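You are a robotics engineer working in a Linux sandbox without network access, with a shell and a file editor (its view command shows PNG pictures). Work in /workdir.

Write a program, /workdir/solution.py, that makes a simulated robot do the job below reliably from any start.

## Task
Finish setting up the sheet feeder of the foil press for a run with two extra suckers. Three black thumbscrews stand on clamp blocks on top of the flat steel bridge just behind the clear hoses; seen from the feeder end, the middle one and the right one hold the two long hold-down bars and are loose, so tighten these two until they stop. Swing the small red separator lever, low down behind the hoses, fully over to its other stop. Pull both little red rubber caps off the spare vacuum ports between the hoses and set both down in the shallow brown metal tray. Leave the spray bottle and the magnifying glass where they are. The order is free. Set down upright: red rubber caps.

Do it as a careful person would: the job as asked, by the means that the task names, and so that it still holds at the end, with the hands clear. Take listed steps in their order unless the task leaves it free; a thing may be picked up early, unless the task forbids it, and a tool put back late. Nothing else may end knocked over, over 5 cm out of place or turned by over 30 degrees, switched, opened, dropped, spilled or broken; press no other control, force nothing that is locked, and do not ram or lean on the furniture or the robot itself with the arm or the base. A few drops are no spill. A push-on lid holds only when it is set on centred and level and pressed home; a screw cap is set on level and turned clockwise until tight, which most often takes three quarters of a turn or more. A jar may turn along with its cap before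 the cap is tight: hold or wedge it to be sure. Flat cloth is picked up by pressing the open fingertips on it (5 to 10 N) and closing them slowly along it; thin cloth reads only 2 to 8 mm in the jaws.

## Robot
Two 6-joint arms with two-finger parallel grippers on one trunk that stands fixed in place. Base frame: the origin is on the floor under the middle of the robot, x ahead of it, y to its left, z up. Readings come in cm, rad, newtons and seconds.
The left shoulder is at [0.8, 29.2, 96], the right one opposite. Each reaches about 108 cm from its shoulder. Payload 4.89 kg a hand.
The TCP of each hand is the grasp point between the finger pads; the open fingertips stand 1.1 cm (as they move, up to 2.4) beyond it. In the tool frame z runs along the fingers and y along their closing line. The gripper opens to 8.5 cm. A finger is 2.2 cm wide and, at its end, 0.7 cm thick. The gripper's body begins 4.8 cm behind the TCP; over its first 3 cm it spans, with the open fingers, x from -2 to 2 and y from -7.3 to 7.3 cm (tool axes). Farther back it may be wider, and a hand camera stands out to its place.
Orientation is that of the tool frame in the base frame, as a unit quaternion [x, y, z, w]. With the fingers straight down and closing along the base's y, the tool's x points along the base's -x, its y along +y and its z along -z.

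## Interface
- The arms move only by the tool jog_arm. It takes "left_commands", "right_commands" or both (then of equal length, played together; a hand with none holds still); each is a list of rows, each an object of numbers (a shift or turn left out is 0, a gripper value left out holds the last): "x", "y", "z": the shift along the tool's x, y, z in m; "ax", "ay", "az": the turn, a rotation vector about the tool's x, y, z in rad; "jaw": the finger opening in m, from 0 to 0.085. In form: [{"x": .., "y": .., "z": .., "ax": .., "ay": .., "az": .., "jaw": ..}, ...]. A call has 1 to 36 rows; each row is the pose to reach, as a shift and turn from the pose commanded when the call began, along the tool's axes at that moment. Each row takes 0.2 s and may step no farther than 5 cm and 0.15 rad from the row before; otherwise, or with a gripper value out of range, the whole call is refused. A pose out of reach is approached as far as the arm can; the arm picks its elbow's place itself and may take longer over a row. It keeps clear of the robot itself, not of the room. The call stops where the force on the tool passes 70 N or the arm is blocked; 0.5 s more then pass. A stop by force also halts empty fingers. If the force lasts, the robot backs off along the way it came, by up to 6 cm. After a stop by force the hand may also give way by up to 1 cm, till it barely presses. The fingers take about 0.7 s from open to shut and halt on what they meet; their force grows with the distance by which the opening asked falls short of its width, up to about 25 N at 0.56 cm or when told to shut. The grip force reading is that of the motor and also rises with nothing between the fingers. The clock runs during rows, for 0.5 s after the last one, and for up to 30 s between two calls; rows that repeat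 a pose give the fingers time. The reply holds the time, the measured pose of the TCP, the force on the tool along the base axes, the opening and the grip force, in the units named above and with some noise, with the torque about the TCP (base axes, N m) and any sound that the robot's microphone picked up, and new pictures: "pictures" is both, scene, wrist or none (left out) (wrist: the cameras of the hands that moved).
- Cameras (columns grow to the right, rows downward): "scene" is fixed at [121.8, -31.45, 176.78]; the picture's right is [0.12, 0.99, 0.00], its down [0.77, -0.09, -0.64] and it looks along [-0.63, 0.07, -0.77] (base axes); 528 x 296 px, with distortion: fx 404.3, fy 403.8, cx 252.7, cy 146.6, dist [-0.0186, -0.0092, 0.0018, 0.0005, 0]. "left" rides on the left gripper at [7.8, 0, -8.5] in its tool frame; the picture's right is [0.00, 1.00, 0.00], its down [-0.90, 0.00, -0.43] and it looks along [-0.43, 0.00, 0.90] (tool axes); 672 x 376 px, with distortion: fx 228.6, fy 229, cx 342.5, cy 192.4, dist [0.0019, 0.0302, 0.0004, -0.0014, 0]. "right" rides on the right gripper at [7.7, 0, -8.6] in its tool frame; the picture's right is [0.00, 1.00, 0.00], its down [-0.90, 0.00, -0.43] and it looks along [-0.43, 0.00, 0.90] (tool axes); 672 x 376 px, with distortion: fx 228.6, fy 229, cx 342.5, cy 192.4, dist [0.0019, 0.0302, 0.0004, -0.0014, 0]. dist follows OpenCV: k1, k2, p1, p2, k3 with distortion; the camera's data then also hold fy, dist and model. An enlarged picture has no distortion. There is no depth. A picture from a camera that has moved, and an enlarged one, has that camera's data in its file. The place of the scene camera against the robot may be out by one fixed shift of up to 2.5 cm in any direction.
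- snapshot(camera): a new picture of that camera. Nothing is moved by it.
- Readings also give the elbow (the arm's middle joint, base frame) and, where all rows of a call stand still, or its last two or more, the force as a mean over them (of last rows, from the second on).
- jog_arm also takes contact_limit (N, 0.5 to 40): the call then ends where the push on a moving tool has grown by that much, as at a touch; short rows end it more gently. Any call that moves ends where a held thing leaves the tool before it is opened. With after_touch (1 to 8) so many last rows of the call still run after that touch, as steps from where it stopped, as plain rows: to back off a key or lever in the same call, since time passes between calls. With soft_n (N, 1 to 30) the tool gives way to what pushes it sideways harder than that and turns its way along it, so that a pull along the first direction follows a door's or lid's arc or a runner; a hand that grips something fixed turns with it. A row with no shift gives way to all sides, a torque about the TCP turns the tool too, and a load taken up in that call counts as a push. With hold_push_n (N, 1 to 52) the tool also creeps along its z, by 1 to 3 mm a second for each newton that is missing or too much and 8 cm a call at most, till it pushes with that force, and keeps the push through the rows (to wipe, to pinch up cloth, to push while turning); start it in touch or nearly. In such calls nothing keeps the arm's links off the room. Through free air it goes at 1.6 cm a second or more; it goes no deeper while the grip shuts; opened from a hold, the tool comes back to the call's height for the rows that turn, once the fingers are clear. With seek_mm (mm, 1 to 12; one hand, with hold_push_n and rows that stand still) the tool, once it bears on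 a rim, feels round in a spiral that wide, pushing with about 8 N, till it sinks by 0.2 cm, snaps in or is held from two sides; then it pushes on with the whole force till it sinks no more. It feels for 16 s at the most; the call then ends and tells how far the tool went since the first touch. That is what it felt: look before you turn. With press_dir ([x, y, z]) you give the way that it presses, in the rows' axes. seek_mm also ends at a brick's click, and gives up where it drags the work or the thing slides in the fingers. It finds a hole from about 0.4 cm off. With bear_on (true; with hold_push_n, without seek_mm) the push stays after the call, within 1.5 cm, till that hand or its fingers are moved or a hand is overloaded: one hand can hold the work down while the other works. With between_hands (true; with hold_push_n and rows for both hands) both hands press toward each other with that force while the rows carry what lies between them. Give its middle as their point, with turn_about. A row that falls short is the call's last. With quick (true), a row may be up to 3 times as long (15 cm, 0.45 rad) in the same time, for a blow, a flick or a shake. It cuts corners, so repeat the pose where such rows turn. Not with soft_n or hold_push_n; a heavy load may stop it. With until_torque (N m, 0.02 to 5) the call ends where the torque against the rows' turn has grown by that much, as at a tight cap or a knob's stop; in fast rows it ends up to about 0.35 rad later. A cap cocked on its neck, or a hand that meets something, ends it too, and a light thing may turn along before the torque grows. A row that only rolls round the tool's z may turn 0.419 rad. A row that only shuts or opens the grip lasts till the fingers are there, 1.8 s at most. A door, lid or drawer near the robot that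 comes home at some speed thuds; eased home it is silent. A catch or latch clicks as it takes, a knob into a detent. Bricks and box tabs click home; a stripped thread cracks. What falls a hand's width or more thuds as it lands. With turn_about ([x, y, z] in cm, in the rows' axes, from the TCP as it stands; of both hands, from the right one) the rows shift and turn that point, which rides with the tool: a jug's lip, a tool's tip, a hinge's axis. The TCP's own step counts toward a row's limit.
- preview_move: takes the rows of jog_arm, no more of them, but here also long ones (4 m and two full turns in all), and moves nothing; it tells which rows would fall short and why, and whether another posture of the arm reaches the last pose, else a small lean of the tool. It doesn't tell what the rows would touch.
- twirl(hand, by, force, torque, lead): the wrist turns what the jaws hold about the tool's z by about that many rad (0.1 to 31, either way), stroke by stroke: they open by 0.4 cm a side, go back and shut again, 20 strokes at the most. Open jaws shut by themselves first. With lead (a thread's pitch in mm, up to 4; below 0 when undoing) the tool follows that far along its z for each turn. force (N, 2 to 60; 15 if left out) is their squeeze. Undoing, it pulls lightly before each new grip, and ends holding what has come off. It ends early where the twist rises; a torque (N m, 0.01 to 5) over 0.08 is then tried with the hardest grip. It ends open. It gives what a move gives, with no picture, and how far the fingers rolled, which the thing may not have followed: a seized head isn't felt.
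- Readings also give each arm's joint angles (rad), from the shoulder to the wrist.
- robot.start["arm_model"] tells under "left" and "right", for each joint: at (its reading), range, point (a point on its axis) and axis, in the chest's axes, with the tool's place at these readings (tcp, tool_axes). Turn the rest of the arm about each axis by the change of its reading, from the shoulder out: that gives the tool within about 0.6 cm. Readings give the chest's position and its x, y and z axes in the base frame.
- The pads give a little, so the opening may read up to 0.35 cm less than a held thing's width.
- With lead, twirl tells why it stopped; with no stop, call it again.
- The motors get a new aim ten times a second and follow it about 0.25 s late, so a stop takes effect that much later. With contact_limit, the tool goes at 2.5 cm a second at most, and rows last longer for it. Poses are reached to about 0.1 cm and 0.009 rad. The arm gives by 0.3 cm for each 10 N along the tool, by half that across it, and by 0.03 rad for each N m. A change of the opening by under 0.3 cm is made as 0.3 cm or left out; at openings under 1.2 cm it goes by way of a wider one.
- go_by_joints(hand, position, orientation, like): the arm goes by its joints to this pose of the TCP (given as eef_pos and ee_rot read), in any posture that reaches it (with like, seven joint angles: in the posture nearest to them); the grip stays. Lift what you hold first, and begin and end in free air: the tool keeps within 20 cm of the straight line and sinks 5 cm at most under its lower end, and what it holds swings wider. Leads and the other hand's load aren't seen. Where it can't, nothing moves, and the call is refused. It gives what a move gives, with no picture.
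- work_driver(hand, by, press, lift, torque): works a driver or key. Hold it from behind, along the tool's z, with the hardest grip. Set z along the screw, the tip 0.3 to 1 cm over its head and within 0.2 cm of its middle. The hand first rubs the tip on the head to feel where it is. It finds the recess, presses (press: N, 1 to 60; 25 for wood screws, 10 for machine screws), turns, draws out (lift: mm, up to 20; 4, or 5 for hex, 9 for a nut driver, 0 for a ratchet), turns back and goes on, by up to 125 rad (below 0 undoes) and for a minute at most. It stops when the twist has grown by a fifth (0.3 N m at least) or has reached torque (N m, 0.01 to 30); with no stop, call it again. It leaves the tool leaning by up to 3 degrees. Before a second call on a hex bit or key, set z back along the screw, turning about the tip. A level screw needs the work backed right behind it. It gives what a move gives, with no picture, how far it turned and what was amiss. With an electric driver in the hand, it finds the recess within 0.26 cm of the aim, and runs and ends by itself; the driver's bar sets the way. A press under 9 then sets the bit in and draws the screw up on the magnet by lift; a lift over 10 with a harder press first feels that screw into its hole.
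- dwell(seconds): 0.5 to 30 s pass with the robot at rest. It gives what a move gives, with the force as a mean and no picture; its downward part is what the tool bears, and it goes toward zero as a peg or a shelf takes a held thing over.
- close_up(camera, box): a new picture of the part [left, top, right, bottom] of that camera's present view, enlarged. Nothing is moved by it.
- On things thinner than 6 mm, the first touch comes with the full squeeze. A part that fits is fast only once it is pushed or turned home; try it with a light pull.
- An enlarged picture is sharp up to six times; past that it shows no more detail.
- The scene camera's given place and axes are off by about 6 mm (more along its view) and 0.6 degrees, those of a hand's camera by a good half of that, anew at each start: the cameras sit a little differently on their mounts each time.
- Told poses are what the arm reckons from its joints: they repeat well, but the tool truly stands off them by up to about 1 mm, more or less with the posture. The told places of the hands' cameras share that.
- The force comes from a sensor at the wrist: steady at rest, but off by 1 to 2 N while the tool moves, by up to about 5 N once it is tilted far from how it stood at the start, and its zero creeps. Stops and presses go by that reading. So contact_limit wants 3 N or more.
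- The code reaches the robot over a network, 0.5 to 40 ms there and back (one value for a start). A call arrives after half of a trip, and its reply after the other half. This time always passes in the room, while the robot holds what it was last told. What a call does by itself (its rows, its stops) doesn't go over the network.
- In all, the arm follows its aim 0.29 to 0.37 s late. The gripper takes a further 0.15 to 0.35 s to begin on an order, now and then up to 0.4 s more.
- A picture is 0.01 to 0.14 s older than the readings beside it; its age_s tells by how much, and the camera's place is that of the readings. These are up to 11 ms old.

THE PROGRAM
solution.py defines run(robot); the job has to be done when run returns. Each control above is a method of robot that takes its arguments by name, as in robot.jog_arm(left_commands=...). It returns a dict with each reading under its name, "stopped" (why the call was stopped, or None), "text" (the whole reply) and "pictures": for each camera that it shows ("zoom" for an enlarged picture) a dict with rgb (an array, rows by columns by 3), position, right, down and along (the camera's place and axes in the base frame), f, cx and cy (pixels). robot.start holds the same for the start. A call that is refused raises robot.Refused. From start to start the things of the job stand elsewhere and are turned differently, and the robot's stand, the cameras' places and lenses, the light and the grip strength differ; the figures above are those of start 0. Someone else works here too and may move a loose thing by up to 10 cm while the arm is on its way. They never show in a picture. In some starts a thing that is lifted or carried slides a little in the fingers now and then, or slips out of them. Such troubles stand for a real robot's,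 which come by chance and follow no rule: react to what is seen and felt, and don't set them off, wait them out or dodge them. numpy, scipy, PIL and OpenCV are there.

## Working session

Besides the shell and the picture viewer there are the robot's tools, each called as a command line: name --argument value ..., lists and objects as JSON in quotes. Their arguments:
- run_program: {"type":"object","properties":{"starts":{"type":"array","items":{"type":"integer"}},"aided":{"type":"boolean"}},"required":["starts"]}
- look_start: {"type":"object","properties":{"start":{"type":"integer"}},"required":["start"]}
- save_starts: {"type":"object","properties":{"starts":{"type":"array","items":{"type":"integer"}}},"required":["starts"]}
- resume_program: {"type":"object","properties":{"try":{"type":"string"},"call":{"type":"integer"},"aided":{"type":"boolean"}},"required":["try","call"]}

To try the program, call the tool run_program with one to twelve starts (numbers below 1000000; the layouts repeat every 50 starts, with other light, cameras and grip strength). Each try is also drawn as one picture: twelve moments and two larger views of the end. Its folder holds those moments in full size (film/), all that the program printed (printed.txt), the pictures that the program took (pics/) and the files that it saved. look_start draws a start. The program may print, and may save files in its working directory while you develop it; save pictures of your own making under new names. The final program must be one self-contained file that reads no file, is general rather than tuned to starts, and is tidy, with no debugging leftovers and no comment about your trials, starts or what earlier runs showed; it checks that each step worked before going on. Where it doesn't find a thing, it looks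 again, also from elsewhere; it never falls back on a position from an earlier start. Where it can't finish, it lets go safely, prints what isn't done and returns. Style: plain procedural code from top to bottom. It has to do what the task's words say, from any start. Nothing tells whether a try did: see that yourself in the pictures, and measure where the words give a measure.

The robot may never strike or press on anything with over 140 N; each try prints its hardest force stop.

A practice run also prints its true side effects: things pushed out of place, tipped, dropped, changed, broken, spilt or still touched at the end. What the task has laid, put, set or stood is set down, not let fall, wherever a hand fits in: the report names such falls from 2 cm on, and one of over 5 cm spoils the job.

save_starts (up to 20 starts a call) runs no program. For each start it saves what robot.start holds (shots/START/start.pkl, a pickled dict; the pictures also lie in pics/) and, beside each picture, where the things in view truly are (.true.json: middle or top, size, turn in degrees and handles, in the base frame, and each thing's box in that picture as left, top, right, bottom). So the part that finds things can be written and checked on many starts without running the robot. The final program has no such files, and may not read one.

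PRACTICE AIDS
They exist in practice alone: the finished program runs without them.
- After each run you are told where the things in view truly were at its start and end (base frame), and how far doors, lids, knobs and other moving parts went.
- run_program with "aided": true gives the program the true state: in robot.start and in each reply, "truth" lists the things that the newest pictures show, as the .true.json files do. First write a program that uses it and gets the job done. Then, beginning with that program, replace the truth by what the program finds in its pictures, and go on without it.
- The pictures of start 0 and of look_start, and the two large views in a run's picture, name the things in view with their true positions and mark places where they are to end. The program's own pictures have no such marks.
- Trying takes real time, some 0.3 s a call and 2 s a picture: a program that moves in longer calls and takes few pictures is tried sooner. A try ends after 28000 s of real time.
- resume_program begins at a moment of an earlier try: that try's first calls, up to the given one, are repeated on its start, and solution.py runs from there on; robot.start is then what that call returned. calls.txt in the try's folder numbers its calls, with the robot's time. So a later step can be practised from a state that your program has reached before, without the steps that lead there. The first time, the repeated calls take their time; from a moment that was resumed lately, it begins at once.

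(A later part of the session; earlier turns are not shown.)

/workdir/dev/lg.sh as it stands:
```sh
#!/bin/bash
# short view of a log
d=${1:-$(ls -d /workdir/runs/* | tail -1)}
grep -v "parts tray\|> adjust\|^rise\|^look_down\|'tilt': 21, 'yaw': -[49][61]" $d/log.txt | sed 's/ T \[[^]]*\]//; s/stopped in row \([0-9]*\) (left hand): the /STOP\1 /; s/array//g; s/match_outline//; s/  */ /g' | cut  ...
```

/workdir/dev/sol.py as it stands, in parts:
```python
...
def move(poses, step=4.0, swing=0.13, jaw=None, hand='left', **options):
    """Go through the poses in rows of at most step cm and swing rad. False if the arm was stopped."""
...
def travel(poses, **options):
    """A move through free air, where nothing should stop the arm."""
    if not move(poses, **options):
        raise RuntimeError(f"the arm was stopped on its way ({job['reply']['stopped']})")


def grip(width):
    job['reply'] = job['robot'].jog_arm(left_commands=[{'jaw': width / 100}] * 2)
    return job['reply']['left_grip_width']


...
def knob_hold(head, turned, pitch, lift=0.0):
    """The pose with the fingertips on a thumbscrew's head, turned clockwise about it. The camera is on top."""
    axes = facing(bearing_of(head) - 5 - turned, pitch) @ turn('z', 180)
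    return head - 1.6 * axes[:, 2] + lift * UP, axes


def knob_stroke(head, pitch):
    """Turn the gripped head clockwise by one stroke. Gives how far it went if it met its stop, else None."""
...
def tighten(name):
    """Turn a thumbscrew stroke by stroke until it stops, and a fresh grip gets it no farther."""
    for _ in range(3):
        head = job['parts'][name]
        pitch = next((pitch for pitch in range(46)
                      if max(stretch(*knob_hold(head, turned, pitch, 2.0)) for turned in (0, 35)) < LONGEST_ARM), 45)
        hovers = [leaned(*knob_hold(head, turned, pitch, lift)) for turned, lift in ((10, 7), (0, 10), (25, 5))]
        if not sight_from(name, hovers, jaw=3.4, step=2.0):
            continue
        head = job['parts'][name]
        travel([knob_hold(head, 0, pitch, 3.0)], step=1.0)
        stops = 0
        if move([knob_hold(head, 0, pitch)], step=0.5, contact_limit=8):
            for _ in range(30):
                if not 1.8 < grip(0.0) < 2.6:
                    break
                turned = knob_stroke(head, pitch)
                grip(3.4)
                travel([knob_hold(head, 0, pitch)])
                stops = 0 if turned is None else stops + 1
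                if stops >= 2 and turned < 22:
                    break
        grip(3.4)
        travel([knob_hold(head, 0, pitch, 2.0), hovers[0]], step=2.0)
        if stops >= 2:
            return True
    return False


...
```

```bash
cd /workdir/dev; sed -n 300,486p sol.py
```

```text
def match_press(picture):
    """Look for the pile of cream card and the press around it. If it is there, move the frame onto it."""
    maps = shade_maps(picture)
    v, u = np.nonzero(maps['cream'] > 0.5)
    spots = on_level(picture, np.column_stack([u, v]), PILE_TOP)[:, :2] if len(u) else np.zeros((0, 2))
    spots = spots[np.linalg.norm(spots - lens(picture)[0][:2], axis=1) < 120]
    if len(spots) < 50:
        return False
    spots = np.unique(np.round(spots / 3), axis=0) * 3
    spots = spots[::len(spots) // 500 + 1]
    pile = np.mean(PATCHES[0][:2], axis=1)
    stands = np.vstack([np.column_stack([spots - turn('z', yaw)[:2, :2] @ pile, np.full(len(spots), yaw)])
                        for yaw in range(-180, 180, 6)])
    grid = np.indices((7, 7, 7)).reshape(3, -1).T - 3
    for step in (1.0, 0.5, 0.25, 0.12):
        scores = agreement(picture, maps, stands)
        best = stands[np.argmax(scores)]
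        stands = best + grid * [step, step, 2 * step]
    if scores.max() < 0.63:
        return False
    job['origin'], job['axes'] = to_base([*best[:2], 0.0]), job['axes'] @ turn('z', best[2])
    return True


def adjust():
    """Fit the stand of the press, the camera's mount and the place of each part to all sightings so far."""
    origin, axes = job['origin'], job['axes']

    def errors(values):
        job['origin'], job['axes'], job['mount'] = origin + values[:3], axes @ turn('z', values[3]), values[4:10]
        job['parts'] = {name: LAYOUT[name] + offset for name, offset in zip(LAYOUT, values[10:].reshape(-1, 3))}
        misses = [(project(picture, job['parts'][name]) - pixel) / scale for name, picture, pixel, scale in job['sightings']]
        return np.append(np.ravel(misses) / 0.05, values / spread)

    spread = np.array([5.0, 5.0, 0.5, 5.0] + [0.4] * 3 + [0.007] * 3 + [0.1] * 3 * len(LAYOUT))
    errors(least_squares(errors, np.zeros(len(spread)), loss='soft_l1', f_scale=1.5, x_scale=spread, max_nfev=40).x)


def sight(name, picture, reach):
    """Find a part of the press in a close-up and keep the sighting. For the lever, also note its swing."""
    point = job['parts'][name]
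    zoom = enlarge(picture, point + 2.5 * UP, 4.0) if name == 'lever' else enlarge(picture, point, 3.0)
    if zoom is None:
        return False
    swings = np.arange(-4.0, LEVER_SWING + 7.0, 2.0)
    if name == 'lever':
        shade, shapes, least = redness(zoom), [lever_shape(swing) for swing in swings], 0.45
    elif name.endswith('cap'):
        shade, shapes, least = redness(zoom), [cap_shape(turn('y', PORT_TILT))], 0.45
    else:
        shade, shapes, least = darkness(zoom), [knob_shape()], 0.3
    scores, pixels = zip(*match_outline(zoom, shade, point, shapes, reach))
    best = np.argmax(scores)
    if scores[best] < least:
        return False
    if name == 'lever':
        job['swing'] = swings[best]
    job['sightings'].append((name, zoom, pixels[best], pixels_per_cm(zoom, point)))
    return True


def sight_from(name, poses, **options):
    """Look at a part from one pose after another until it is seen, and refine the fit with that."""
    for pose in poses:
        travel([pose], **options)
        if sight(name, look(), 1.0):
            adjust()
            return True
    return False


def measure_parts():
    """Sight the parts from four sides, which also tells how the camera sits on the hand."""
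    behind = ['lever', 'right thumbscrew', 'middle thumbscrew']
    views = [
        ([((-25, 8, 111), facing(0, 40))], ['right cap', 'left cap']),
        ([((-22, 6, 118), facing(0, 10)), ((-12, 5, 118), facing(0))], ['right cap'] + behind),
        ([((-10, 0, 118), facing(90))], behind),
        ([((-5, 7, 117), facing(135))], behind),
    ]
    for way, names in views:
        travel([leaned(*pose) for pose in way])
        picture = look()
        reach = 1.3 if len(job['sightings']) >= 2 else 2.8
        if sum(sight(name, picture, reach) for name in names):
            adjust()
    return len(job['sightings']) >= 7


def find_press():
    for place, heading in (((45, 30), 0), ((38, 55), 45), ((55, 5), 0), ((20, 60), 90), ((58, 45), 20), ((55, -10), -30)):
        job.update(origin=np.zeros(3), axes=np.eye(3), mount=np.zeros(6), sightings=[],
                   parts={name: np.array(point) for name, point in LAYOUT.items()})
        travel([leaned((*place, SAFE_HEIGHT), facing(heading))], jaw=8.5)
        if match_press(look()):
            travel([leaned((-24, 4, 128), facing(0))])
            if match_press(look()) and measure_parts():
                return True
            travel([leaned((-24, 4, 128), facing(0))])
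    return False


def match_tray(picture):
    """Look for a smooth brown rectangle with a rim on the right housing, and note its middle and axes."""
    cell = 0.2
    steps = np.arange(-24, 24, cell)
    grid = np.dstack(np.meshgrid(steps, steps, [0.0], indexing='ij'))
    rgb = cv2.GaussianBlur(picture['rgb'].astype(np.float32), (0, 0), 0.8) + 8
    x, y = view_angles(picture)
    past_fingers = np.float32((y < 0.0) | (abs(x) > 0.12 + 2.2 * y * y))
    half_x, half_y = (int(round(side / 2 / cell)) for side in TRAY_SIZE)

    def mean_over(values, box):
        return cv2.blur(values * seen, box) / np.maximum(cv2.blur(seen, box), 0.35)

    found = []
    for yaw in range(-88, 92, 4):
        points = grid @ turn('z', yaw).T + (-26.0, -22.0, TRAY_FLOOR + 0.8)
        flat, seen = sample(rgb, picture, points), sample(past_fingers, picture, points)
        edges = np.abs(slopes(np.log(flat.mean(2)), 1.0))
        edges /= np.linalg.norm(edges, axis=2, keepdims=True) + 0.15
        across = edges[..., 1] - edges[..., 0]
        ends = ndimage.maximum_filter1d(mean_over(across, (2 * half_y - 5, 1)), 3, 0)
        sides = ndimage.maximum_filter1d(mean_over(-across, (1, 2 * half_x - 5)), 3, 1)
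        rims = np.array([np.roll(ends, half_x, 0), np.roll(ends, -half_x, 0), np.roll(sides, half_y, 1), np.roll(sides, -half_y, 1)])
        brown = np.clip((flat[..., 0] - flat[..., 2]) / flat.mean(2) / 0.05, -1, 1)
        scores = (rims.mean(0) + rims.min(0)) / 2 + mean_over(0.2 * brown - edges.sum(2), (2 * half_y - 14, 2 * half_x - 14))
        _, score, _, (column, row) = cv2.minMaxLoc(scores[half_x:-half_x, half_y:-half_y])
        found.append((score, yaw, points[row + half_x, column + half_y]))
    score, yaw, middle = max(found, key=lambda entry: entry[0])
    unmoved = 'tray' in job and np.linalg.norm((middle - job['tray'])[:2]) < 1.5
    if score < (0.42 if unmoved else 0.52):
        return False
    job['tray'], job['tray axes'] = np.append(middle[:2], TRAY_FLOOR), turn('z', yaw)
    return True


def loose_caps(picture, floor, low, high):
    """The caps on a level floor between the corners low and high: for each its centre, and the heading
    of its closed end if it lies on its side, or None if it stands."""
    _, _, stats, middles = cv2.connectedComponentsWithStats(np.uint8(redness(picture) > 0.5))
    headings = [None, *range(0, 360, 10)]
    shapes = [cap_shape(np.eye(3) if heading is None else turn('z', heading) @ turn('y', 90)) for heading in headings]
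    caps = []
    for area, point in zip(stats[:, cv2.CC_STAT_AREA], on_level(picture, middles, floor + CAP_RADIUS)):
        if (point[:2] < low).any() or (point[:2] > high).any() or not 0.3 < area / pixels_per_cm(picture, point) ** 2 < 5.0:
            continue
        zoom = enlarge(picture, point, 2.5)
        if zoom is None:
            continue
        scores, pixels = zip(*match_outline(zoom, redness(zoom), point, shapes, 1.0))
        best = np.argmax(scores)
        centre = on_level(zoom, pixels[best], floor + (CAP_RADIUS if best else CAP_HEIGHT / 2))[0]
        if scores[best] > 0.48 and all(np.linalg.norm(centre - other) > 0.7 for other, _ in caps):
            caps.append((centre, headings[best]))
    return caps


def look_down(place, heading):
    travel([leaned(place, facing(heading), CAMERA)])
    return look()


def survey_tray():
    """Find the tray on the right housing, and the caps in and beside it, from straight above."""
    rise(110)
    for place in ((-30, -19, 122), (-26, -15, 128), (-34, -13, 126), (-21, -19, 130)):
        picture = look_down(place, -45)
        if match_tray(picture):
            if np.linalg.norm(job['tray'][:2] - place[:2]) > 4.5:
                picture = look_down((max(job['tray'][0], -31), job['tray'][1] + 2, 123), -45)
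            job['caps'] = loose_caps(picture, TRAY_FLOOR, (-40, -29), (-13, -14))
            return True
    return False


def standing_caps():
    return [centre for centre, heading in job['caps'] if heading is None and wall_gaps(centre).min() > 0]


def wall_gaps(point):
    """How far a point is inside the tray's walls that lie toward its +x, +y, -x and -y."""
    x, y, _ = (point - job['tray']) @ job['tray axes']
    return np.tile(TRAY_SIZE, 2) / 2 - 0.4 - (x, y, -x, -y)
```

```bash
cd /workdir/dev; ./lg.sh ../runs/015_start657 190 | head -120
```

```text
clear_of_hoses t159.5 [-24.84 3.8 103.71] F [ 0.1 0.6 -1.2] w 1.04 25.5
 t162.8 [-28.56 -22.52 105.01] F [-0.1 -0. -0.3] w 1.04 25.6
grip t164.3 [-28.57 -22.47 105.08] F [ 0.1 -0.2 -0.3] w 2.52 0.0
#### dropped at [-28.5 -22. 102.4]
 * right red port cap [-28.5 -22. 100.1] {'tilt': 1, 'yaw': -138.0}
 > match_tray (True, ([-30.6, -21.4, 99.4]), 0.0) 1.2s
 > loose_caps/survey_tray up 0.77 lie 0.42 flip 0.41 at [-28.7 -21.98 99.9 ] #0 0.77 off [0.05 0.05] 1.1s
 > loose_caps [(([-28.65, -21.95, 100.12]), None)] 1.3s
#### standing [([-28.65, -21.95, 100.12])]
pull_cap t174.0 [-22.96 9.93 104.42] F [-0. 1. -1.2] w 1.84 0.0
sight_from/pull_cap t175.3 [-20.91 10.44 100.43] F [ 0.4 1.1 -1.1] w 1.84 0.0
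 * right red port cap [-28.5 -22. 100.1] {'tilt': 1, 'yaw': -138.0}
 > sight/sight_from/pull_cap at [-15.6 11.9 98.2] #0 0.74 off [-0.05 -0.06] 0.0s
pull_cap t177.3 [-20.24 10.56 100.34] F [-0.2 1.3 -2. ] w 1.84 0.1
pull_cap t179.8 [-17. 11.58 99.75] F [-2.3 1.6 -1.8] w 1.84 0.1
grip/pull_cap t181.7 [-16.96 11.58 99.75] F [-0.4 1. -2.3] w 1.08 22.6 heard: pop
pull_cap t184.2 [-17.5 11.62 101.15] F [ 1.5 0.4 -4.3] w 1.08 22.5
pull_cap t185.7 [-21.27 10.44 101.26] F [ 0.2 1.1 -2.5] w 1.08 22.4
clear_of_hoses/pull_cap t187.6 [-24.68 9.44 103.64] F [-0.1 1.1 -1.2] w 1.08 22.5
grip t189.1 [-24.68 9.44 103.64] F [-0.2 1.1 -1.3] w 2.48 0.0 heard: thud
#### dropped
 * right red port cap [-28.5 -22. 100.1] {'tilt': 1, 'yaw': -138.0}
 * left red port cap [-24.4 9.2 87.8] {'tilt': 28, 'yaw': -65.0}
 > match_tray (True, ([-30.6, -21.2, 99.4]), 0.0) 1.4s
 > loose_caps/survey_tray up 0.76 lie 0.43 flip 0.42 at [-28.93 -21.81 99.9 ] #0 0.76 off [0.05 0.05] 1.3s
 > loose_caps [(([-28.88, -21.78, 100.12]), None)] 1.4s
 * right red port cap [-28.5 -22. 100.1] {'tilt': 1, 'yaw': -138.0}
 * left red port cap [-24.4 9.2 87.8] {'tilt': 28, 'yaw': -65.0}
 > loose_caps/fetch_from_pile up 0.55 lie 0.50 flip 0.49 at [-25.07 9.5 87.5 ] #0 0.55 off [0.09 0.17] 0.7s
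 > loose_caps [(([-24.93, 9.57, 87.72]), None)] 0.8s
fetch_from_pile/settle_caps t201.9 [-26.99 9.51 114.01] F [-0. 1. -0.8] w 2.48 0.1
pinch_loose/fetch_from_pile t203.6 [-25.17 9.51 102.85] F [ 0.1 -0.4 -0.1] w 2.44 0.0
pinch_loose/fetch_from_pile/settle t209.9 [-24.4 9.46 90.65] F [ 0.2 0.1 -0.4] w 2.2 0.1
pinch_loose/fetch_from_pile/settle t213.5 [-24.35 9.51 89.53] F [-0.3 0.3 0.3] w 2.2 0.0 STOP15 force on the tool changed by as much as was asked; the 
pinch_loose/fetch_from_pile/settle t214.4 [-24.36 9.53 89.64] F [ 0. -0.1 -0.2] w 2.2 0.2
grip/pinch_loose/fetch_from_pile/s t215.9 [-24.35 9.52 89.64] F [0. 0. 0.] w 1.08 25.6
pinch_loose/fetch_from_pile/settle t219.4 [-25.15 9.63 102.81] F [-0.2 0.1 -0.7] w 1.08 25.7
clear_of_hoses/fetch_from_pile/set t220.9 [-24.8 8.64 103.64] F [ 0.2 1.2 -0.9] w 1.08 25.5
put_in_tray/fetch_from_pile/settle t224.2 [-31.54 -19.6 105.04] F [ 0. -0.3 0.2] w 1.08 25.7
 * right red port cap [-28.5 -22. 100.1] {'tilt': 1, 'yaw': -138.0}
 * left red port cap [-31.4 -19.9 103.2] {'tilt': 14, 'yaw': -170.0}
 > match_tray (False, ([-30.6, -21.2, 99.4]), 0.0) 1.2s
 * right red port cap [-28.5 -22. 100.1] {'tilt': 1, 'yaw': -138.0}
 * left red port cap [-24.5 -24.4 111.7] {'tilt': 29, 'yaw': -122.0}
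 > match_tray (True, ([-30.6, -21.2, 99.4]), 0.0) 1.4s
 > loose_caps/survey_tray up 0.76 lie 0.44 flip 0.42 at [-28.93 -21.79 99.9 ] #0 0.76 off [0.05 0.03] 1.1s
 > loose_caps [(([-28.89, -21.76, 100.12]), None)] 1.2s
put_in_tray/fetch_from_pile/settle t235.9 [-31.61 -20.15 103.31] F [ 0.2 -0.1 -0.1] w 1.08 25.8
put_in_tray/fetch_from_pile/settle t239.3 [-31.6 -20.15 102.16] F [ 0.2 -0.2 0.6] w 1.08 25.3 STOP14 force on the tool changed by as much as was asked; the 
grip/put_in_tray/fetch_from_pile/s t240.8 [-31.61 -20.14 102.17] F [-0.4 -0. -0.1] w 2.16 0.1
put_in_tray/fetch_from_pile t242.1 [-31.63 -20.14 105.17] F [-0.6 0.4 -0.3] w 2.16 0.1
 * right red port cap [-28.5 -22. 100.1] {'tilt': 1, 'yaw': -138.0}
 * left red port cap [-31.5 -19.7 100.2] {'tilt': 1, 'yaw': -170.0}
 > match_tray (True, ([-30.6, -21.2, 99.4]), 0.0) 1.5s
 > loose_caps/survey_tray up 0.76 lie 0.43 flip 0.43 at [-32.17 -19.41 99.9 ] #0 0.76 off [0.06 0.03] 1.3s
 > loose_caps/survey_tray up 0.76 lie 0.43 flip 0.42 at [-28.93 -21.79 99.9 ] #0 0.76 off [0.05 0.05] 1.3s
 > loose_caps [(([-32.1 , -19.39, 100.12]), None), (([-28.88, -21.76, 100.12]), None)] 2.7s
#### standing [([-32.1 , -19.39, 100.12]), ([-28.88, -21.76, 100.12])]
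let_go t252.3 [-24.52 -24.54 125.97] F [ 0. 0. -0.5] w 2.16 0.1
```

```bash
cd /workdir/dev; python - <<'E'
s=open('sol.py').read()
old=s[s.index("        stops = 0\n        if move([knob_hold(head, 0, pitch)]"):s.index("    return False\n\n\n# ---------------------------------------------------------------- the lever")]
new='''        met_stop = tight = False
        if move([knob_hold(head, 0, pitch)], step=0.5, contact_limit=8):
            for _ in range(30):
                if tight or not 1.8 < grip(0.0) < 2.6:
                    break
                turned = knob_stroke(head, pitch)
                grip(3.4)
                travel([knob_hold(head, 0, pitch)])
                tight = met_stop and turned is not None and turned < 22
                met_stop = turned is not None
        grip(3.4)
        travel([knob_hold(head, 0, pitch, 2.0), hovers[0]], step=2.0)
        if tight:
            return True
'''
s=s.replace(old,new)
open('sol.py','w').write(s)
E
cat sol.py hook.py > ../solution.py; python -c "import ast;ast.parse(open('/workdir/solution.py').read())"; cat sm.py; cat c2.py; cat t3.py
```

```text
import glob,re,sys,numpy as np
for d in sorted(glob.glob('/workdir/runs/'+sys.argv[1])):
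    L=open(d+'/log.txt').read().split('\n')
    st=[l.split()[2][:4] for l in L if '> knob_stroke' in l]
    mo=[(re.search(r'#\d+ (\S+)',l).group(1),l) for l in L if '> match_outline' in l and 'sight' in l]
    kn=[float(s) for s,l in mo if re.search(r' 9[67]\.\d+ *\]',l)]; red=[float(s) for s,l in mo if not re.search(r' 9[67]\.\d+ *\]',l)]
    offs=[np.hypot(*map(float,re.search(r'off \[(.*?)\]',l).group(1).split())) for s,l in mo]
    F=[np.array(re.search(r' F \[(.*?)\]',l).group(1).split(),float) for l in L if ' F [' in l]
    dF=np.linalg.norm(np.diff(F,axis=0),axis=1); who=[l.split()[0] for l in L if ' F [' in l][1:]
    down=[re.search(r't[\d.]+ \[(.*?)\]',l).group(1).split()[2] for l in L if l.startswith('grip/set_cap')]
    up=[re.search(r'#\d+ (\S+) off \[(.*?)\]',l).groups() for l in L if '> match_outline stands' in l]
    print(d.split('start')[1],','.join(st),f'n{len(mo)} kn{min(kn):.2f} red{min(red):.2f} off{max(offs[:2]):.1f}/{max(offs[2:12]):.1f}/{max(offs[12:]):.2f} dF{dF.max():.0f} {who[dF.argmax()][:12]}','tray',sum('match_tray (False' in l for l in L),'press',sum('match_press (False' in l for l in L),'reach',sum('out of reach' in l for l in L),down,[u[0] for u in up],set(re.findall(r'heard: (\w+)',' '.join(L))))
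from k import *
from clear import *
import sol
from scipy.spatial.transform import Rotation
st=pickle.load(open('/workdir/shots/1/start.pkl','rb')); arm=Arm(st,'left')
for s,(K,LOG,o,F) in keeps(sys.argv[1]):
    print('==',s); prev=None; q=arm.at.copy()
    sol.job.update(origin=o,axes=F,shoulder=np.array([.8,29.2,96]))
    for i,(who,hand,pos,rot,rows,w) in enumerate(LOG):
        if hand!='left': continue
        P,R=np.array(pos),Rotation.from_quat(rot).as_matrix()
        if prev is not None and 'x' in rows[0]:
            fold=(0,0,0); cl={}
            for r in rows[::2]+rows[-1:]:
                p=prev[0]+prev[1]@[r['x']*100,r['y']*100,r['z']*100]; Q=prev[1]@Rotation.from_rotvec([r['ax'],r['ay'],r['az']]).as_matrix()
                q,e=arm.ik(p,Q,q); d=81.7-sol.spare_reach(F.T@(p-o),F.T@Q)
                fold=max(fold,(round(q[2],2).item(),round(d,1).item(),round(q[4],2).item()))
                if who.startswith(('grip','knob')): continue
                for k,v in {**hand_clear(F.T@(p-o),F.T@Q,w),**arm_clear(arm,q,o,F)}.items(): cl[k]=min(v,cl.get(k,99))
            bad=[x for x in worst(cl,2) if x[1]<float(sys.argv[2])]
            if fold[0]>2.55 or bad: print(i,who[:24],sol.to_press(P).round(0),fold if fold[0]>2.55 else '',*[f'{a}-{b} {v}' for (a,b),v in bad])
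        prev=(P,R)
from k import *
import sol
for s,(K,LOG,o,F) in keeps(sys.argv[1]):
    out=[]
    for k in K:
        if k[0].startswith(('look/set_cap','look/find_tray/move')):
            sol.job.update(origin=k[2],axes=k[3],mount=k[4]); sol.match_tray(k[1]); f=sol.job['dbg']; b=max(f,key=lambda e:e[0])
            w=max([e[0] for e in f if np.linalg.norm(e[2][:2]-[-30.6,-21.5])>2.5]+[0]); out.append(f'{b[0]:.2f}/{w:.2f} {b[2][0]+30.6:.1f},{b[2][1]+21.5:.1f},{b[1]}')
    print(s,*out,sep=' | ')
```

run_program --starts '[1100,1154,1206,1259,1311,1367,1422,1475]'

```text
start 1100: the program ran to its end; ended at 154 s after 92 calls; force stops 0; side effects: none; picture: runs/016_start1100/film.png
truly, at the start (base frame, cm): near left bar thumbscrew middle [89.6, 1.0, 96.8], turned to 60.0 degrees (shut 0.0, open 120.0); red separator lever middle [81.0, -10.5, 92.6], turned to 0.0 degrees (shut 0.0, open 40.0); near right bar thumbscrew middle [89.6, -9.5, 96.9], turned to 60.0 degrees (shut 0.0, open 120.0); right red port cap middle [74.0, -4.8, 98.2], turned -91.0 degrees; shallow parts tray top [59.0, -31.0, 99.4], turned -90.0 degrees; left red port cap middle [74.0, 2.4, 98.2], turned -91.0 degrees; spray bottle middle [43.6, -45.5, 101.5], turned 5.0 degrees; magnifying glass middle [44.0, -62.0, 88.9], turned -85.0 degrees; shallow parts tray middle [59.0, -31.0, 99.7], turned -90.0 degrees; spray bottle trigger middle [40.0, -45.8, 110.5], turned to -0.0 degrees (shut 0.0, open 20.0); right sucker hose middle [75.6, -12.9, 101.6]; main vacuum hose middle [78.9, -24.5, 101.3]; middle sucker hose middle [75.7, -2.3, 102.2]; air blast knob middle [80.0, -37.9, 94.2], turned to 0.0 degrees (shut -120.0, open 120.0); ruler middle [68.0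, -45.0, 88.1], turned -1.0 degrees; blank cream card middle [69.4, -4.0, 87.0], its own corners [[58.9, 10.9, 87.0], [58.9, -18.8, 87.0], [79.9, -18.8, 87.0], [79.9, 10.9, 87.0]], 100% lying open
truly, at the end (base frame, cm): near left bar thumbscrew middle [89.6, 1.0, 96.8], turned to 0.0 degrees (shut 0.0, open 120.0); red separator lever middle [81.9, -10.5, 92.2], turned to 40.0 degrees (shut 0.0, open 40.0); near right bar thumbscrew middle [89.6, -9.5, 96.9], turned to -0.0 degrees (shut 0.0, open 120.0); right red port cap middle [74.0, -4.8, 98.2], turned -91.0 degrees; shallow parts tray top [59.0, -31.0, 99.4], turned -90.0 degrees; spray bottle middle [43.6, -45.5, 101.5], turned 5.0 degrees; magnifying glass middle [44.0, -62.0, 88.9], turned -85.0 degrees; shallow parts tray middle [59.0, -31.0, 99.7], turned -90.0 degrees; spray bottle trigger middle [40.0, -45.8, 110.5], turned to -0.0 degrees (shut 0.0, open 20.0); main vacuum hose middle [78.9, -24.5, 101.3]; right sucker hose middle [75.6, -12.9, 101.6]; air blast knob middle [80.0, -37.9, 94.2], turned to 0.0 degrees (shut -120.0, open 120.0); sheet gap knob middle [89.0, -26.2, 97.3], turned to 0.0 degrees (shut 0.0, open 180.0); middle sucker hose middle [75.7, -2.3, 102.2]; ruler middle [68.0, -45.0, 88.1], turned -1.0 degrees; hex key middle [85.0, -38.5, 88.2], turned -2.0 degrees
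truly, parts that move: near left bar thumbscrew turns from 0 (shut) to 120 (open) degrees: 60 at the start, -0 to 60.1 on the way, 0 at the end; red separator lever turns from 0 (shut) to 40 (open) degrees: 0 at the start, 0 to 40 on the way, 40 at the end; near right bar thumbscrew turns from 0 (shut) to 120 (open) degrees: 60 at the start, -0 to 60.1 on the way, -0 at the end; spray bottle trigger turns from 0 (shut) to 20 (open) degrees: -0 at the start, -0 to -0 on the way, -0 at the end; air blast knob turns from -120 (shut) to 120 (open) degrees: 0 at the start, 0 to 0 on the way, 0 at the end; sucker carriage slides from 0 (shut) to 50 (open) mm: -0 at the start, -0 to -0 on the way, -0 at the end; sucker bar slides from 0 (shut) to 8 (open) mm: -0.2 at the start, -0.2 to -0.2 on the way, -0.2 at the end; pile table slides from 0 (shut) to -100 (open) mm: -0 at the start, -0 to -0 on the way, -0 at the end
Stopped early: the tray was not found
Not done: pull off the right cap; pull off the left cap; stand both caps in the tray

start 1154: the program ran to its end; ended at 213 s after 127 calls; force stops 0; side effects: none; picture: runs/016_start1154/film.png
truly, at the start (base frame, cm): near left bar thumbscrew middle [59.1, 74.7, 96.8], turned to 60.0 degrees (shut 0.0, open 120.0); red separator lever middle [61.2, 60.5, 92.6], turned to 0.0 degrees (shut 0.0, open 40.0); near right bar thumbscrew middle [66.6, 67.2, 96.9], turned to 60.0 degrees (shut 0.0, open 120.0); right red port cap middle [52.2, 59.6, 98.2], turned -46.0 degrees; shallow parts tray top [60.1, 30.4, 99.4], turned -45.0 degrees; left red port cap middle [47.1, 64.6, 98.2], turned -46.0 degrees; spray bottle middle [52.0, 12.5, 101.5], turned 135.0 degrees; magnifying glass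 middle [67.9, -0.3, 88.9], turned -40.0 degrees; spray bottle trigger middle [54.6, 9.9, 110.5], turned to -0.0 degrees (shut 0.0, open 20.0); blue suction knob middle [39.1, 91.5, 107.2], turned to 0.0 degrees (shut -120.0, open 120.0); shallow parts tray middle [60.1, 30.4, 99.7], turned -45.0 degrees; grey sensor cable middle [43.6, 78.7, 99.1]; left sucker hose middle [44.6, 69.5, 101.2]
truly, at the end (base frame, cm): near left bar thumbscrew middle [59.1, 74.7, 96.8], turned to 0.0 degrees (shut 0.0, open 120.0); red separator lever middle [61.8, 61.1, 92.2], turned to 40.0 degrees (shut 0.0, open 40.0); near right bar thumbscrew middle [66.6, 67.2, 96.9], turned to -0.0 degrees (shut 0.0, open 120.0); right red port cap middle [62.5, 30.6, 100.2], turned -135.0 degrees; shallow parts tray top [60.1, 30.4, 99.4], turned -45.0 degrees; left red port cap middle [60.5, 33.5, 100.3], turned -148.0 degrees; spray bottle middle [52.0, 12.5, 101.5], turned 135.0 degrees; magnifying glass middle [67.9, -0.3, 88.9], turned -40.0 degrees; shallow parts tray middle [60.1, 30.4, 99.7], turned -45.0 degrees; main vacuum hose middle [69.6, 49.1, 101.3]; spray bottle trigger middle [54.6, 9.9, 110.5], turned to -0.0 degrees (shut 0.0, open 20.0); right sucker hose middle [59.0, 54.9, 101.6]; air blast knob middle [79.8, 40.4, 94.2], turned to 0.0 degrees (shut -120.0, open 120.0); sheet gap knob middle [77.9, 55.0, 97.3], turned to 0.0 degrees (shut 0.0, open 180.0); ruler middle [76.4, 26.9, 88.1], turned 44.0 degrees; middle sucker hose middle [51.6, 62.5, 102.1]
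truly, parts that move: near left bar thumbscrew turns from 0 (shut) to 120 (open) degrees: 60 at the start, -0 to 60 on the way, 0 at the end; red separator lever turns from 0 (shut) to 40 (open) degrees: 0 at the start, 0 to 40 on the way, 40 at the end; near right bar thumbscrew turns from 0 (shut) to 120 (open) degrees: 60 at the start, -0 to 60 on the way, -0 at the end; spray bottle trigger turns from 0 (shut) to 20 (open) degrees: -0 at the start, -0 to -0 on the way, -0 at the end; blue suction knob turns from -120 (shut) to 120 (open) degrees: 0 at the start, 0 to 0 on the way, 0 at the end; sucker carriage slides from 0 (shut) to 50 (open) mm: -0 at the start, -0 to -0 on the way, -0 at the end; sucker bar slides from 0 (shut) to 8 (open) mm: -0.2 at the start, -0.8 to -0.2 on the way, -0.4 at the end; pile table slides from 0 (shut) to -100 (open) mm: -0 at the start, -0 to -0 on the way, -0 at the end
All done.

start 1206: the program ran to its end; ended at 529 s after 272 calls; force stops 0; side effects: none; picture: runs/016_start1206/film.png
truly, at the start (base frame, cm): near left bar thumbscrew middle [62.7, 71.1, 96.8], turned to 60.0 degrees (shut 0.0, open 120.0); red separator lever middle [64.7, 56.9, 92.6], turned to 0.0 degrees (shut 0.0, open 40.0); near right bar thumbscrew middle [70.1, 63.7, 96.9], turned to 60.0 degrees (shut 0.0, open 120.0); right red port cap middle [55.7, 56.1, 98.2], turned -46.0 degrees; shallow parts tray top [63.6, 26.9, 99.4], turned -45.0 degrees; left red port cap middle [50.7, 61.1, 98.2], turned -46.0 degrees; spray bottle middle [61.6, 6.6, 101.5], turned 15.0 degrees; magnifying glass middle [75.0, -5.7, 88.9], turned -40.0 degrees; spray bottle trigger middle [58.0, 5.6, 110.5], turned to -0.0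 degrees (shut 0.0, open 20.0); middle sucker hose middle [55.1, 59.0, 102.2]; right sucker hose middle [62.5, 51.4, 101.6]; left sucker hose middle [48.2, 66.0, 101.2]; main vacuum hose middle [73.1, 45.6, 101.3]; grey sensor cable middle [47.1, 75.2, 99.1]; shallow parts tray middle [63.6, 26.9, 99.7], turned -45.0 degrees; sucker carriage middle [55.6, 57.9, 90.2], slid to -0.0 (shut 0.0, open 5.0)
truly, at the end (base frame, cm): near left bar thumbscrew middle [62.7, 71.1, 96.8], turned to -0.0 degrees (shut 0.0, open 120.0); red separator lever middle [65.4, 57.6, 92.2], turned to 40.0 degrees (shut 0.0, open 40.0); near right bar thumbscrew middle [70.1, 63.7, 96.9], turned to -0.0 degrees (shut 0.0, open 120.0); right red port cap middle [51.9, 44.6, 87.6], turned -82.0 degrees; shallow parts tray top [63.6, 26.9, 99.4], turned -45.0 degrees; left red port cap middle [66.1, 27.0, 100.2], turned -133.0 degrees; spray bottle middle [61.6, 6.6, 101.5], turned 15.0 degrees; magnifying glass middle [75.0, -5.7, 88.9], turned -40.0 degrees; shallow parts tray middle [63.7, 26.9, 99.7], turned -45.0 degrees; main vacuum hose middle [73.1, 45.6, 101.3]; spray bottle trigger middle [58.0, 5.6, 110.5], turned to -0.0 degrees (shut 0.0, open 20.0); right sucker hose middle [62.5, 51.4, 101.6]; air blast knob middle [83.3, 36.9, 94.2], turned to 0.0 degrees (shut -120.0, open 120.0); sheet gap knob middle [81.5, 51.5, 97.3], turned to 0.0 degrees (shut 0.0, open 180.0); ruler middle [79.9, 23.3, 88.1], turned 44.0 degrees; middle sucker hose middle [55.1, 59.0, 102.2]
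truly, parts that move: near left bar thumbscrew turns from 0 (shut) to 120 (open) degrees: 60 at the start, -0 to 60 on the way, -0 at the end; red separator lever turns from 0 (shut) to 40 (open) degrees: 0 at the start, 0 to 40 on the way, 40 at the end; near right bar thumbscrew turns from 0 (shut) to 120 (open) degrees: 60 at the start, -0 to 60 on the way, -0 at the end; spray bottle trigger turns from 0 (shut) to 20 (open) degrees: -0 at the start, -0 to -0 on the way, -0 at the end; sucker carriage slides from 0 (shut) to 50 (open) mm: -0 at the start, -0 to -0 on the way, -0 at the end; sucker bar slides from 0 (shut) to 8 (open) mm: -0.2 at the start, -0.2 to -0.2 on the way, -0.2 at the end; pile table slides from 0 (shut) to -100 (open) mm: -0 at the start, -0 to -0 on the way, -0 at the end; middle strap thumbscrew turns from 0 (shut) to 120 (open) degrees: 0 at the start, 0 to 0 on the way, 0 at the end
Not done: stand both caps in the tray

start 1259: the program ran to its end; ended at 153 s after 92 calls; force stops 0; side effects: none; picture: runs/016_start1259/film.png
truly, at the start (base frame, cm): near left bar thumbscrew middle [89.6, 6.0, 96.8], turned to 60.0 degrees (shut 0.0, open 120.0); red separator lever middle [81.0, -5.5, 92.6], turned to 0.0 degrees (shut 0.0, open 40.0); near right bar thumbscrew middle [89.6, -4.5, 96.9], turned to 60.0 degrees (shut 0.0, open 120.0); right red port cap middle [74.0, 0.2, 98.2], turned -91.0 degrees; shallow parts tray top [59.0, -26.0, 99.4], turned -90.0 degrees; left red port cap middle [74.0, 7.4, 98.2], turned -91.0 degrees; spray bottle middle [42.3, -49.3, 101.5], turned 168.0 degrees; magnifying glass middle [43.9, -64.2, 88.9], turned -87.0 degrees; shallow parts tray middle [59.0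, -26.0, 99.7], turned -90.0 degrees; spray bottle trigger middle [45.9, -50.0, 110.5], turned to -0.0 degrees (shut 0.0, open 20.0); main vacuum hose middle [78.9, -19.5, 101.3]; right sucker hose middle [75.6, -7.9, 101.6]; ruler middle [68.0, -40.0, 88.1], turned -1.0 degrees; air blast knob middle [80.0, -32.9, 94.2], turned to 0.0 degrees (shut -120.0, open 120.0); middle sucker hose middle [75.7, 2.7, 102.2]
truly, at the end (base frame, cm): near left bar thumbscrew middle [89.6, 6.0, 96.8], turned to -0.0 degrees (shut 0.0, open 120.0); red separator lever middle [81.9, -5.5, 92.2], turned to 40.0 degrees (shut 0.0, open 40.0); near right bar thumbscrew middle [89.6, -4.5, 96.9], turned to -0.0 degrees (shut 0.0, open 120.0); right red port cap middle [74.0, 0.2, 98.2], turned -91.0 degrees; shallow parts tray top [59.0, -26.0, 99.4], turned -90.0 degrees; spray bottle middle [42.3, -49.3, 101.5], turned 168.0 degrees; magnifying glass middle [43.9, -64.2, 88.9], turned -87.0 degrees; spray bottle trigger middle [45.9, -50.0, 110.5], turned to -0.0 degrees (shut 0.0, open 20.0); main vacuum hose middle [78.9, -19.5, 101.3]; shallow parts tray middle [59.0, -26.0, 99.7], turned -90.0 degrees; right sucker hose middle [75.6, -7.9, 101.6]; air blast knob middle [80.0, -32.9, 94.2], turned to 0.0 degrees (shut -120.0, open 120.0); sheet gap knob middle [89.0, -21.2, 97.3], turned to 0.0 degrees (shut 0.0, open 180.0); middle sucker hose middle [75.7, 2.7, 102.2]
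truly, parts that move: near left bar thumbscrew turns from 0 (shut) to 120 (open) degrees: 60 at the start, -0 to 60.3 on the way, -0 at the end; red separator lever turns from 0 (shut) to 40 (open) degrees: 0 at the start, 0 to 40 on the way, 40 at the end; near right bar thumbscrew turns from 0 (shut) to 120 (open) degrees: 60 at the start, -0 to 60.5 on the way, -0 at the end; spray bottle trigger turns from 0 (shut) to 20 (open) degrees: -0 at the start, -0 to -0 on the way, -0 at the end; air blast knob turns from -120 (shut) to 120 (open) degrees: 0 at the start, 0 to 0 on the way, 0 at the end; sucker carriage slides from 0 (shut) to 50 (open) mm: -0 at the start, -0 to -0 on the way, -0 at the end; sucker bar slides from 0 (shut) to 8 (open) mm: -0.2 at the start, -0.2 to -0.2 on the way, -0.2 at the end; middle strap thumbscrew turns from 0 (shut) to 120 (open) degrees: 0 at the start, 0 to 0 on the way, 0 at the end
Stopped early: the tray was not found
Not done: pull off the right cap; pull off the left cap; stand both caps in the tray

start 1311: the program ran to its end; ended at 230 s after 137 calls; force stops 0; side effects: none; picture: runs/016_start1311/film.png
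truly, at the start (base frame, cm): near left bar thumbscrew middle [55.6, 71.1, 96.8], turned to 60.0 degrees (shut 0.0, open 120.0); red separator lever middle [57.6, 56.9, 92.6], turned to 0.0 degrees (shut 0.0, open 40.0); near right bar thumbscrew middle [63.0, 63.7, 96.9], turned to 60.0 degrees (shut 0.0, open 120.0); right red port cap middle [48.6, 56.1, 98.2], turned -46.0 degrees; shallow parts tray top [56.6, 26.9, 99.4], turned -45.0 degrees; left red port cap middle [43.6, 61.1, 98.2], turned -46.0 degrees; spray bottle middle [57.3, 7.8, 101.5], turned 94.0 degrees; magnifying glass middle [72.3, -11.5, 88.9], turned -63.0 degrees; spray bottle trigger middle [57.5, 4.2, 110.5], turned to -0.0 degrees (shut 0.0, open 20.0); middle sucker hose middle [48.0, 59.0, 102.2]; left sucker hose middle [41.1, 66.0, 101.2]; right sucker hose middle [55.5, 51.4, 101.6]; shallow parts tray middle [56.6, 26.9, 99.7], turned -45.0 degrees; grey sensor cable middle [40.1, 75.2, 99.1]; sucker carriage middle [48.5, 57.9, 90.2], slid to -0.0 (shut 0.0, open 5.0); sucker bar middle [49.2, 56.6, 89.8], slid to -0.02 (shut 0.0, open 0.8)
truly, at the end (base frame, cm): near left bar thumbscrew middle [55.6, 71.1, 96.8], turned to -0.0 degrees (shut 0.0, open 120.0); red separator lever middle [58.3, 57.6, 92.2], turned to 40.0 degrees (shut 0.0, open 40.0); near right bar thumbscrew middle [63.0, 63.7, 96.9], turned to -0.0 degrees (shut 0.0, open 120.0); right red port cap middle [59.1, 27.3, 100.2], turned -135.0 degrees; shallow parts tray top [56.6, 26.9, 99.4], turned -45.0 degrees; left red port cap middle [56.1, 28.6, 100.2], turned -151.0 degrees; spray bottle middle [57.3, 7.8, 101.5], turned 94.0 degrees; magnifying glass middle [72.3, -11.5, 88.9], turned -63.0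 degrees; shallow parts tray middle [56.6, 26.9, 99.7], turned -45.0 degrees; main vacuum hose middle [66.0, 45.6, 101.3]; spray bottle trigger middle [57.5, 4.2, 110.5], turned to -0.0 degrees (shut 0.0, open 20.0); right sucker hose middle [55.5, 51.4, 101.6]; sheet gap knob middle [74.4, 51.5, 97.3], turned to 0.0 degrees (shut 0.0, open 180.0); ruler middle [72.8, 23.3, 88.1], turned 44.0 degrees; middle sucker hose middle [48.1, 59.0, 102.1]
truly, parts that move: near left bar thumbscrew turns from 0 (shut) to 120 (open) degrees: 60 at the start, -0 to 60 on the way, -0 at the end; red separator lever turns from 0 (shut) to 40 (open) degrees: 0 at the start, 0 to 40 on the way, 40 at the end; near right bar thumbscrew turns from 0 (shut) to 120 (open) degrees: 60 at the start, -0 to 60.2 on the way, -0 at the end; spray bottle trigger turns from 0 (shut) to 20 (open) degrees: -0 at the start, -0 to -0 on the way, -0 at the end; sucker carriage slides from 0 (shut) to 50 (open) mm: -0 at the start, -0 to -0 on the way, -0 at the end; sucker bar slides from 0 (shut) to 8 (open) mm: -0.2 at the start, -1 to -0.2 on the way, -0.5 at the end; pile table slides from 0 (shut) to -100 (open) mm: -0 at the start, -0 to -0 on the way, -0 at the end; middle strap thumbscrew turns from 0 (shut) to 120 (open) degrees: 0 at the start, 0 to 0 on the way, 0 at the end
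All done.

start 1367: the program ran to its end; ended at 220 s after 134 calls; force stops 0; side effects: none; picture: runs/016_start1367/film.png
truly, at the start (base frame, cm): near left bar thumbscrew middle [55.6, 71.1, 96.8], turned to 60.0 degrees (shut 0.0, open 120.0); red separator lever middle [57.6, 56.9, 92.6], turned to 0.0 degrees (shut 0.0, open 40.0); near right bar thumbscrew middle [63.0, 63.7, 96.9], turned to 60.0 degrees (shut 0.0, open 120.0); right red port cap middle [48.6, 56.1, 98.2], turned -46.0 degrees; shallow parts tray top [56.6, 26.9, 99.4], turned -45.0 degrees; left red port cap middle [43.6, 61.1, 98.2], turned -46.0 degrees; spray bottle middle [52.2, 9.9, 101.5], turned -144.0 degrees; magnifying glass middle [64.6, -2.1, 88.9], turned 142.0 degrees; spray bottle trigger middle [55.2, 12.1, 110.5], turned to -0.0 degrees (shut 0.0, open 20.0); middle sucker hose middle [48.0, 59.0, 102.2]; right sucker hose middle [55.5, 51.4, 101.6]; shallow parts tray middle [56.6, 26.9, 99.7], turned -45.0 degrees; left sucker hose middle [41.1, 66.0, 101.2]; main vacuum hose middle [66.0, 45.6, 101.3]; sucker carriage middle [48.5, 57.9, 90.2], slid to -0.0 (shut 0.0, open 5.0); sucker bar middle [49.2, 56.6, 89.8], slid to -0.02 (shut 0.0, open 0.8)
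truly, at the end (base frame, cm): near left bar thumbscrew middle [55.6, 71.1, 96.8], turned to -0.0 degrees (shut 0.0, open 120.0); red separator lever middle [58.3, 57.6, 92.2], turned to 40.0 degrees (shut 0.0, open 40.0); near right bar thumbscrew middle [63.0, 63.7, 96.9], turned to -0.0 degrees (shut 0.0, open 120.0); right red port cap middle [59.6, 26.4, 100.2], turned -135.0 degrees; shallow parts tray top [56.6, 26.9, 99.4], turned -45.0 degrees; left red port cap middle [57.1, 28.8, 100.2], turned -155.0 degrees; spray bottle middle [52.2, 9.9, 101.5], turned -144.0 degrees; magnifying glass middle [64.6, -2.1, 88.9], turned 142.0 degrees; spray bottle trigger middle [55.2, 12.1, 110.5], turned to -0.0 degrees (shut 0.0, open 20.0); shallow parts tray middle [56.6, 26.9, 99.7], turned -45.0 degrees; main vacuum hose middle [66.0, 45.6, 101.3]; right sucker hose middle [55.5, 51.4, 101.6]; air blast knob middle [76.3, 36.9, 94.2], turned to 0.0 degrees (shut -120.0, open 120.0); sheet gap knob middle [74.4, 51.5, 97.3], turned to 0.0 degrees (shut 0.0, open 180.0); ruler middle [72.8, 23.3, 88.1], turned 44.0 degrees; middle sucker hose middle [48.1, 59.0, 102.1]
truly, parts that move: near left bar thumbscrew turns from 0 (shut) to 120 (open) degrees: 60 at the start, -0 to 60 on the way, -0 at the end; red separator lever turns from 0 (shut) to 40 (open) degrees: 0 at the start, 0 to 40 on the way, 40 at the end; near right bar thumbscrew turns from 0 (shut) to 120 (open) degrees: 60 at the start, -0 to 60 on the way, -0 at the end; spray bottle trigger turns from 0 (shut) to 20 (open) degrees: -0 at the start, -0 to -0 on the way, -0 at the end; sucker carriage slides from 0 (shut) to 50 (open) mm: -0 at the start, -0 to -0 on the way, -0 at the end; sucker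 bar slides from 0 (shut) to 8 (open) mm: -0.2 at the start, -0.9 to -0.2 on the way, -0.4 at the end; middle strap thumbscrew turns from 0 (shut) to 120 (open) degrees: 0 at the start, 0 to 0 on the way, 0 at the end; right strap thumbscrew turns from 0 (shut) to 120 (open) degrees: 0 at the start, 0 to 0 on the way, 0 at the end
All done.

start 1422: the program ran to its end; ended at 218 s after 131 calls; force stops 0; side effects: none; picture: runs/016_start1422/film.png
truly, at the start (base frame, cm): near left bar thumbscrew middle [55.6, 71.1, 96.8], turned to 60.0 degrees (shut 0.0, open 120.0); red separator lever middle [57.6, 56.9, 92.6], turned to 0.0 degrees (shut 0.0, open 40.0); near right bar thumbscrew middle [63.0, 63.7, 96.9], turned to 60.0 degrees (shut 0.0, open 120.0); right red port cap middle [48.6, 56.1, 98.2], turned -46.0 degrees; shallow parts tray top [56.6, 26.9, 99.4], turned -45.0 degrees; left red port cap middle [43.6, 61.1, 98.2], turned -46.0 degrees; spray bottle middle [55.3, 7.1, 101.5], turned -117.0 degrees; magnifying glass middle [67.2, -3.0, 88.9], turned -41.0 degrees; middle sucker hose middle [48.0, 59.0, 102.2]; right sucker hose middle [55.5, 51.4, 101.6]; spray bottle trigger middle [57.0, 10.4, 110.5], turned to -0.0 degrees (shut 0.0, open 20.0); left sucker hose middle [41.1, 66.0, 101.2]; main vacuum hose middle [66.0, 45.6, 101.3]; sucker carriage middle [48.5, 57.9, 90.2], slid to -0.0 (shut 0.0, open 5.0); sucker bar middle [49.2, 56.6, 89.8], slid to -0.02 (shut 0.0, open 0.8); shallow parts tray middle [56.6, 26.9, 99.7], turned -45.0 degrees
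truly, at the end (base frame, cm): near left bar thumbscrew middle [55.6, 71.1, 96.8], turned to -0.0 degrees (shut 0.0, open 120.0); red separator lever middle [58.3, 57.6, 92.2], turned to 40.0 degrees (shut 0.0, open 40.0); near right bar thumbscrew middle [63.0, 63.7, 96.9], turned to 0.0 degrees (shut 0.0, open 120.0); right red port cap middle [59.2, 26.8, 100.2], turned -135.0 degrees; shallow parts tray top [56.6, 26.9, 99.4], turned -45.0 degrees; left red port cap middle [43.6, 61.1, 98.2], turned -46.0 degrees; spray bottle middle [55.3, 7.1, 101.5], turned -117.0 degrees; magnifying glass middle [67.2, -3.0, 88.9], turned -41.0 degrees; middle sucker hose middle [48.1, 59.0, 102.1]; left sucker hose middle [41.1, 66.0, 101.2]; right sucker hose middle [55.5, 51.4, 101.6]; grey sensor cable middle [40.1, 75.2, 99.1]; sucker carriage middle [48.5, 57.9, 90.2], slid to -0.0 (shut 0.0, open 5.0); main vacuum hose middle [66.0, 45.6, 101.3]; sucker bar middle [49.2, 56.6, 89.7], slid to -0.04 (shut 0.0, open 0.8); blank cream card middle [44.8, 53.3, 87.0], its own corners [[26.9, 56.4, 87.0], [47.9, 35.4, 87.0], [62.7, 50.3, 87.0], [41.7, 71.3, 87.0]], 100% lying open
truly, parts that move: near left bar thumbscrew turns from 0 (shut) to 120 (open) degrees: 60 at the start, -0 to 60 on the way, -0 at the end; red separator lever turns from 0 (shut) to 40 (open) degrees: 0 at the start, 0 to 40 on the way, 40 at the end; near right bar thumbscrew turns from 0 (shut) to 120 (open) degrees: 60 at the start, -0 to 60.1 on the way, 0 at the end; spray bottle trigger turns from 0 (shut) to 20 (open) degrees: -0 at the start, -0 to -0 on the way, -0 at the end; sucker carriage slides from 0 (shut) to 50 (open) mm: -0 at the start, -0 to -0 on the way, -0 at the end; sucker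 bar slides from 0 (shut) to 8 (open) mm: -0.2 at the start, -1.1 to -0.2 on the way, -0.4 at the end; pile table slides from 0 (shut) to -100 (open) mm: -0 at the start, -0 to -0 on the way, -0 at the end; middle strap thumbscrew turns from 0 (shut) to 120 (open) degrees: 0 at the start, 0 to 0 on the way, 0 at the end
Not done: pull off the left cap; stand both caps in the tray

start 1475: the program ran to its end; ended at 212 s after 127 calls; force stops 0; side effects: none; picture: runs/016_start1475/film.png
truly, at the start (base frame, cm): near left bar thumbscrew middle [59.1, 74.7, 96.8], turned to 60.0 degrees (shut 0.0, open 120.0); red separator lever middle [61.1, 60.5, 92.6], turned to 0.0 degrees (shut 0.0, open 40.0); near right bar thumbscrew middle [66.5, 67.3, 96.9], turned to 60.0 degrees (shut 0.0, open 120.0); right red port cap middle [52.2, 59.6, 98.2], turned -46.0 degrees; shallow parts tray top [60.1, 30.4, 99.4], turned -45.0 degrees; left red port cap middle [47.1, 64.7, 98.2], turned -46.0 degrees; spray bottle middle [58.0, 8.9, 101.5], turned 4.0 degrees; magnifying glass middle [71.4, -2.1, 88.9], turned -40.0 degrees; spray bottle trigger middle [54.4, 8.7, 110.5], turned to -0.0 degrees (shut 0.0, open 20.0); middle sucker hose middle [51.6, 62.5, 102.2]; right sucker hose middle [59.0, 55.0, 101.6]; left sucker hose middle [44.6, 69.5, 101.2]; main vacuum hose middle [69.6, 49.2, 101.3]; shallow parts tray middle [60.1, 30.4, 99.7], turned -45.0 degrees; sucker carriage middle [52.1, 61.4, 90.2], slid to -0.0 (shut 0.0, open 5.0); grey sensor cable middle [43.6, 78.7, 99.1]
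truly, at the end (base frame, cm): near left bar thumbscrew middle [59.1, 74.7, 96.8], turned to -0.0 degrees (shut 0.0, open 120.0); red separator lever middle [61.8, 61.2, 92.2], turned to 40.0 degrees (shut 0.0, open 40.0); near right bar thumbscrew middle [66.5, 67.3, 96.9], turned to -0.0 degrees (shut 0.0, open 120.0); right red port cap middle [62.5, 30.5, 100.2], turned -135.0 degrees; shallow parts tray top [60.1, 30.4, 99.4], turned -45.0 degrees; left red port cap middle [60.0, 33.1, 100.3], turned -151.0 degrees; spray bottle middle [58.0, 8.9, 101.5], turned 4.0 degrees; magnifying glass middle [71.4, -2.1, 88.9], turned -40.0 degrees; shallow parts tray middle [60.1, 30.4, 99.7], turned -45.0 degrees; main vacuum hose middle [69.6, 49.2, 101.3]; spray bottle trigger middle [54.4, 8.7, 110.5], turned to -0.0 degrees (shut 0.0, open 20.0); right sucker hose middle [59.0, 55.0, 101.6]; sheet gap knob middle [77.9, 55.1, 97.3], turned to 0.0 degrees (shut 0.0, open 180.0); ruler middle [76.4, 26.9, 88.1], turned 44.0 degrees; middle sucker hose middle [51.6, 62.5, 102.1]
truly, parts that move: near left bar thumbscrew turns from 0 (shut) to 120 (open) degrees: 60 at the start, -0 to 60 on the way, -0 at the end; red separator lever turns from 0 (shut) to 40 (open) degrees: 0 at the start, 0 to 40 on the way, 40 at the end; near right bar thumbscrew turns from 0 (shut) to 120 (open) degrees: 60 at the start, -0 to 60 on the way, -0 at the end; spray bottle trigger turns from 0 (shut) to 20 (open) degrees: -0 at the start, -0 to -0 on the way, -0 at the end; sucker carriage slides from 0 (shut) to 50 (open) mm: -0 at the start, -0 to -0 on the way, -0 at the end; sucker bar slides from 0 (shut) to 8 (open) mm: -0.2 at the start, -0.7 to -0.2 on the way, -0.4 at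 the end; pile table slides from 0 (shut) to -100 (open) mm: -0 at the start, -0 to -0 on the way, -0 at the end; middle strap thumbscrew turns from 0 (shut) to 120 (open) degrees: 0 at the start, 0 to 0 on the way, 0 at the end
All done.
```

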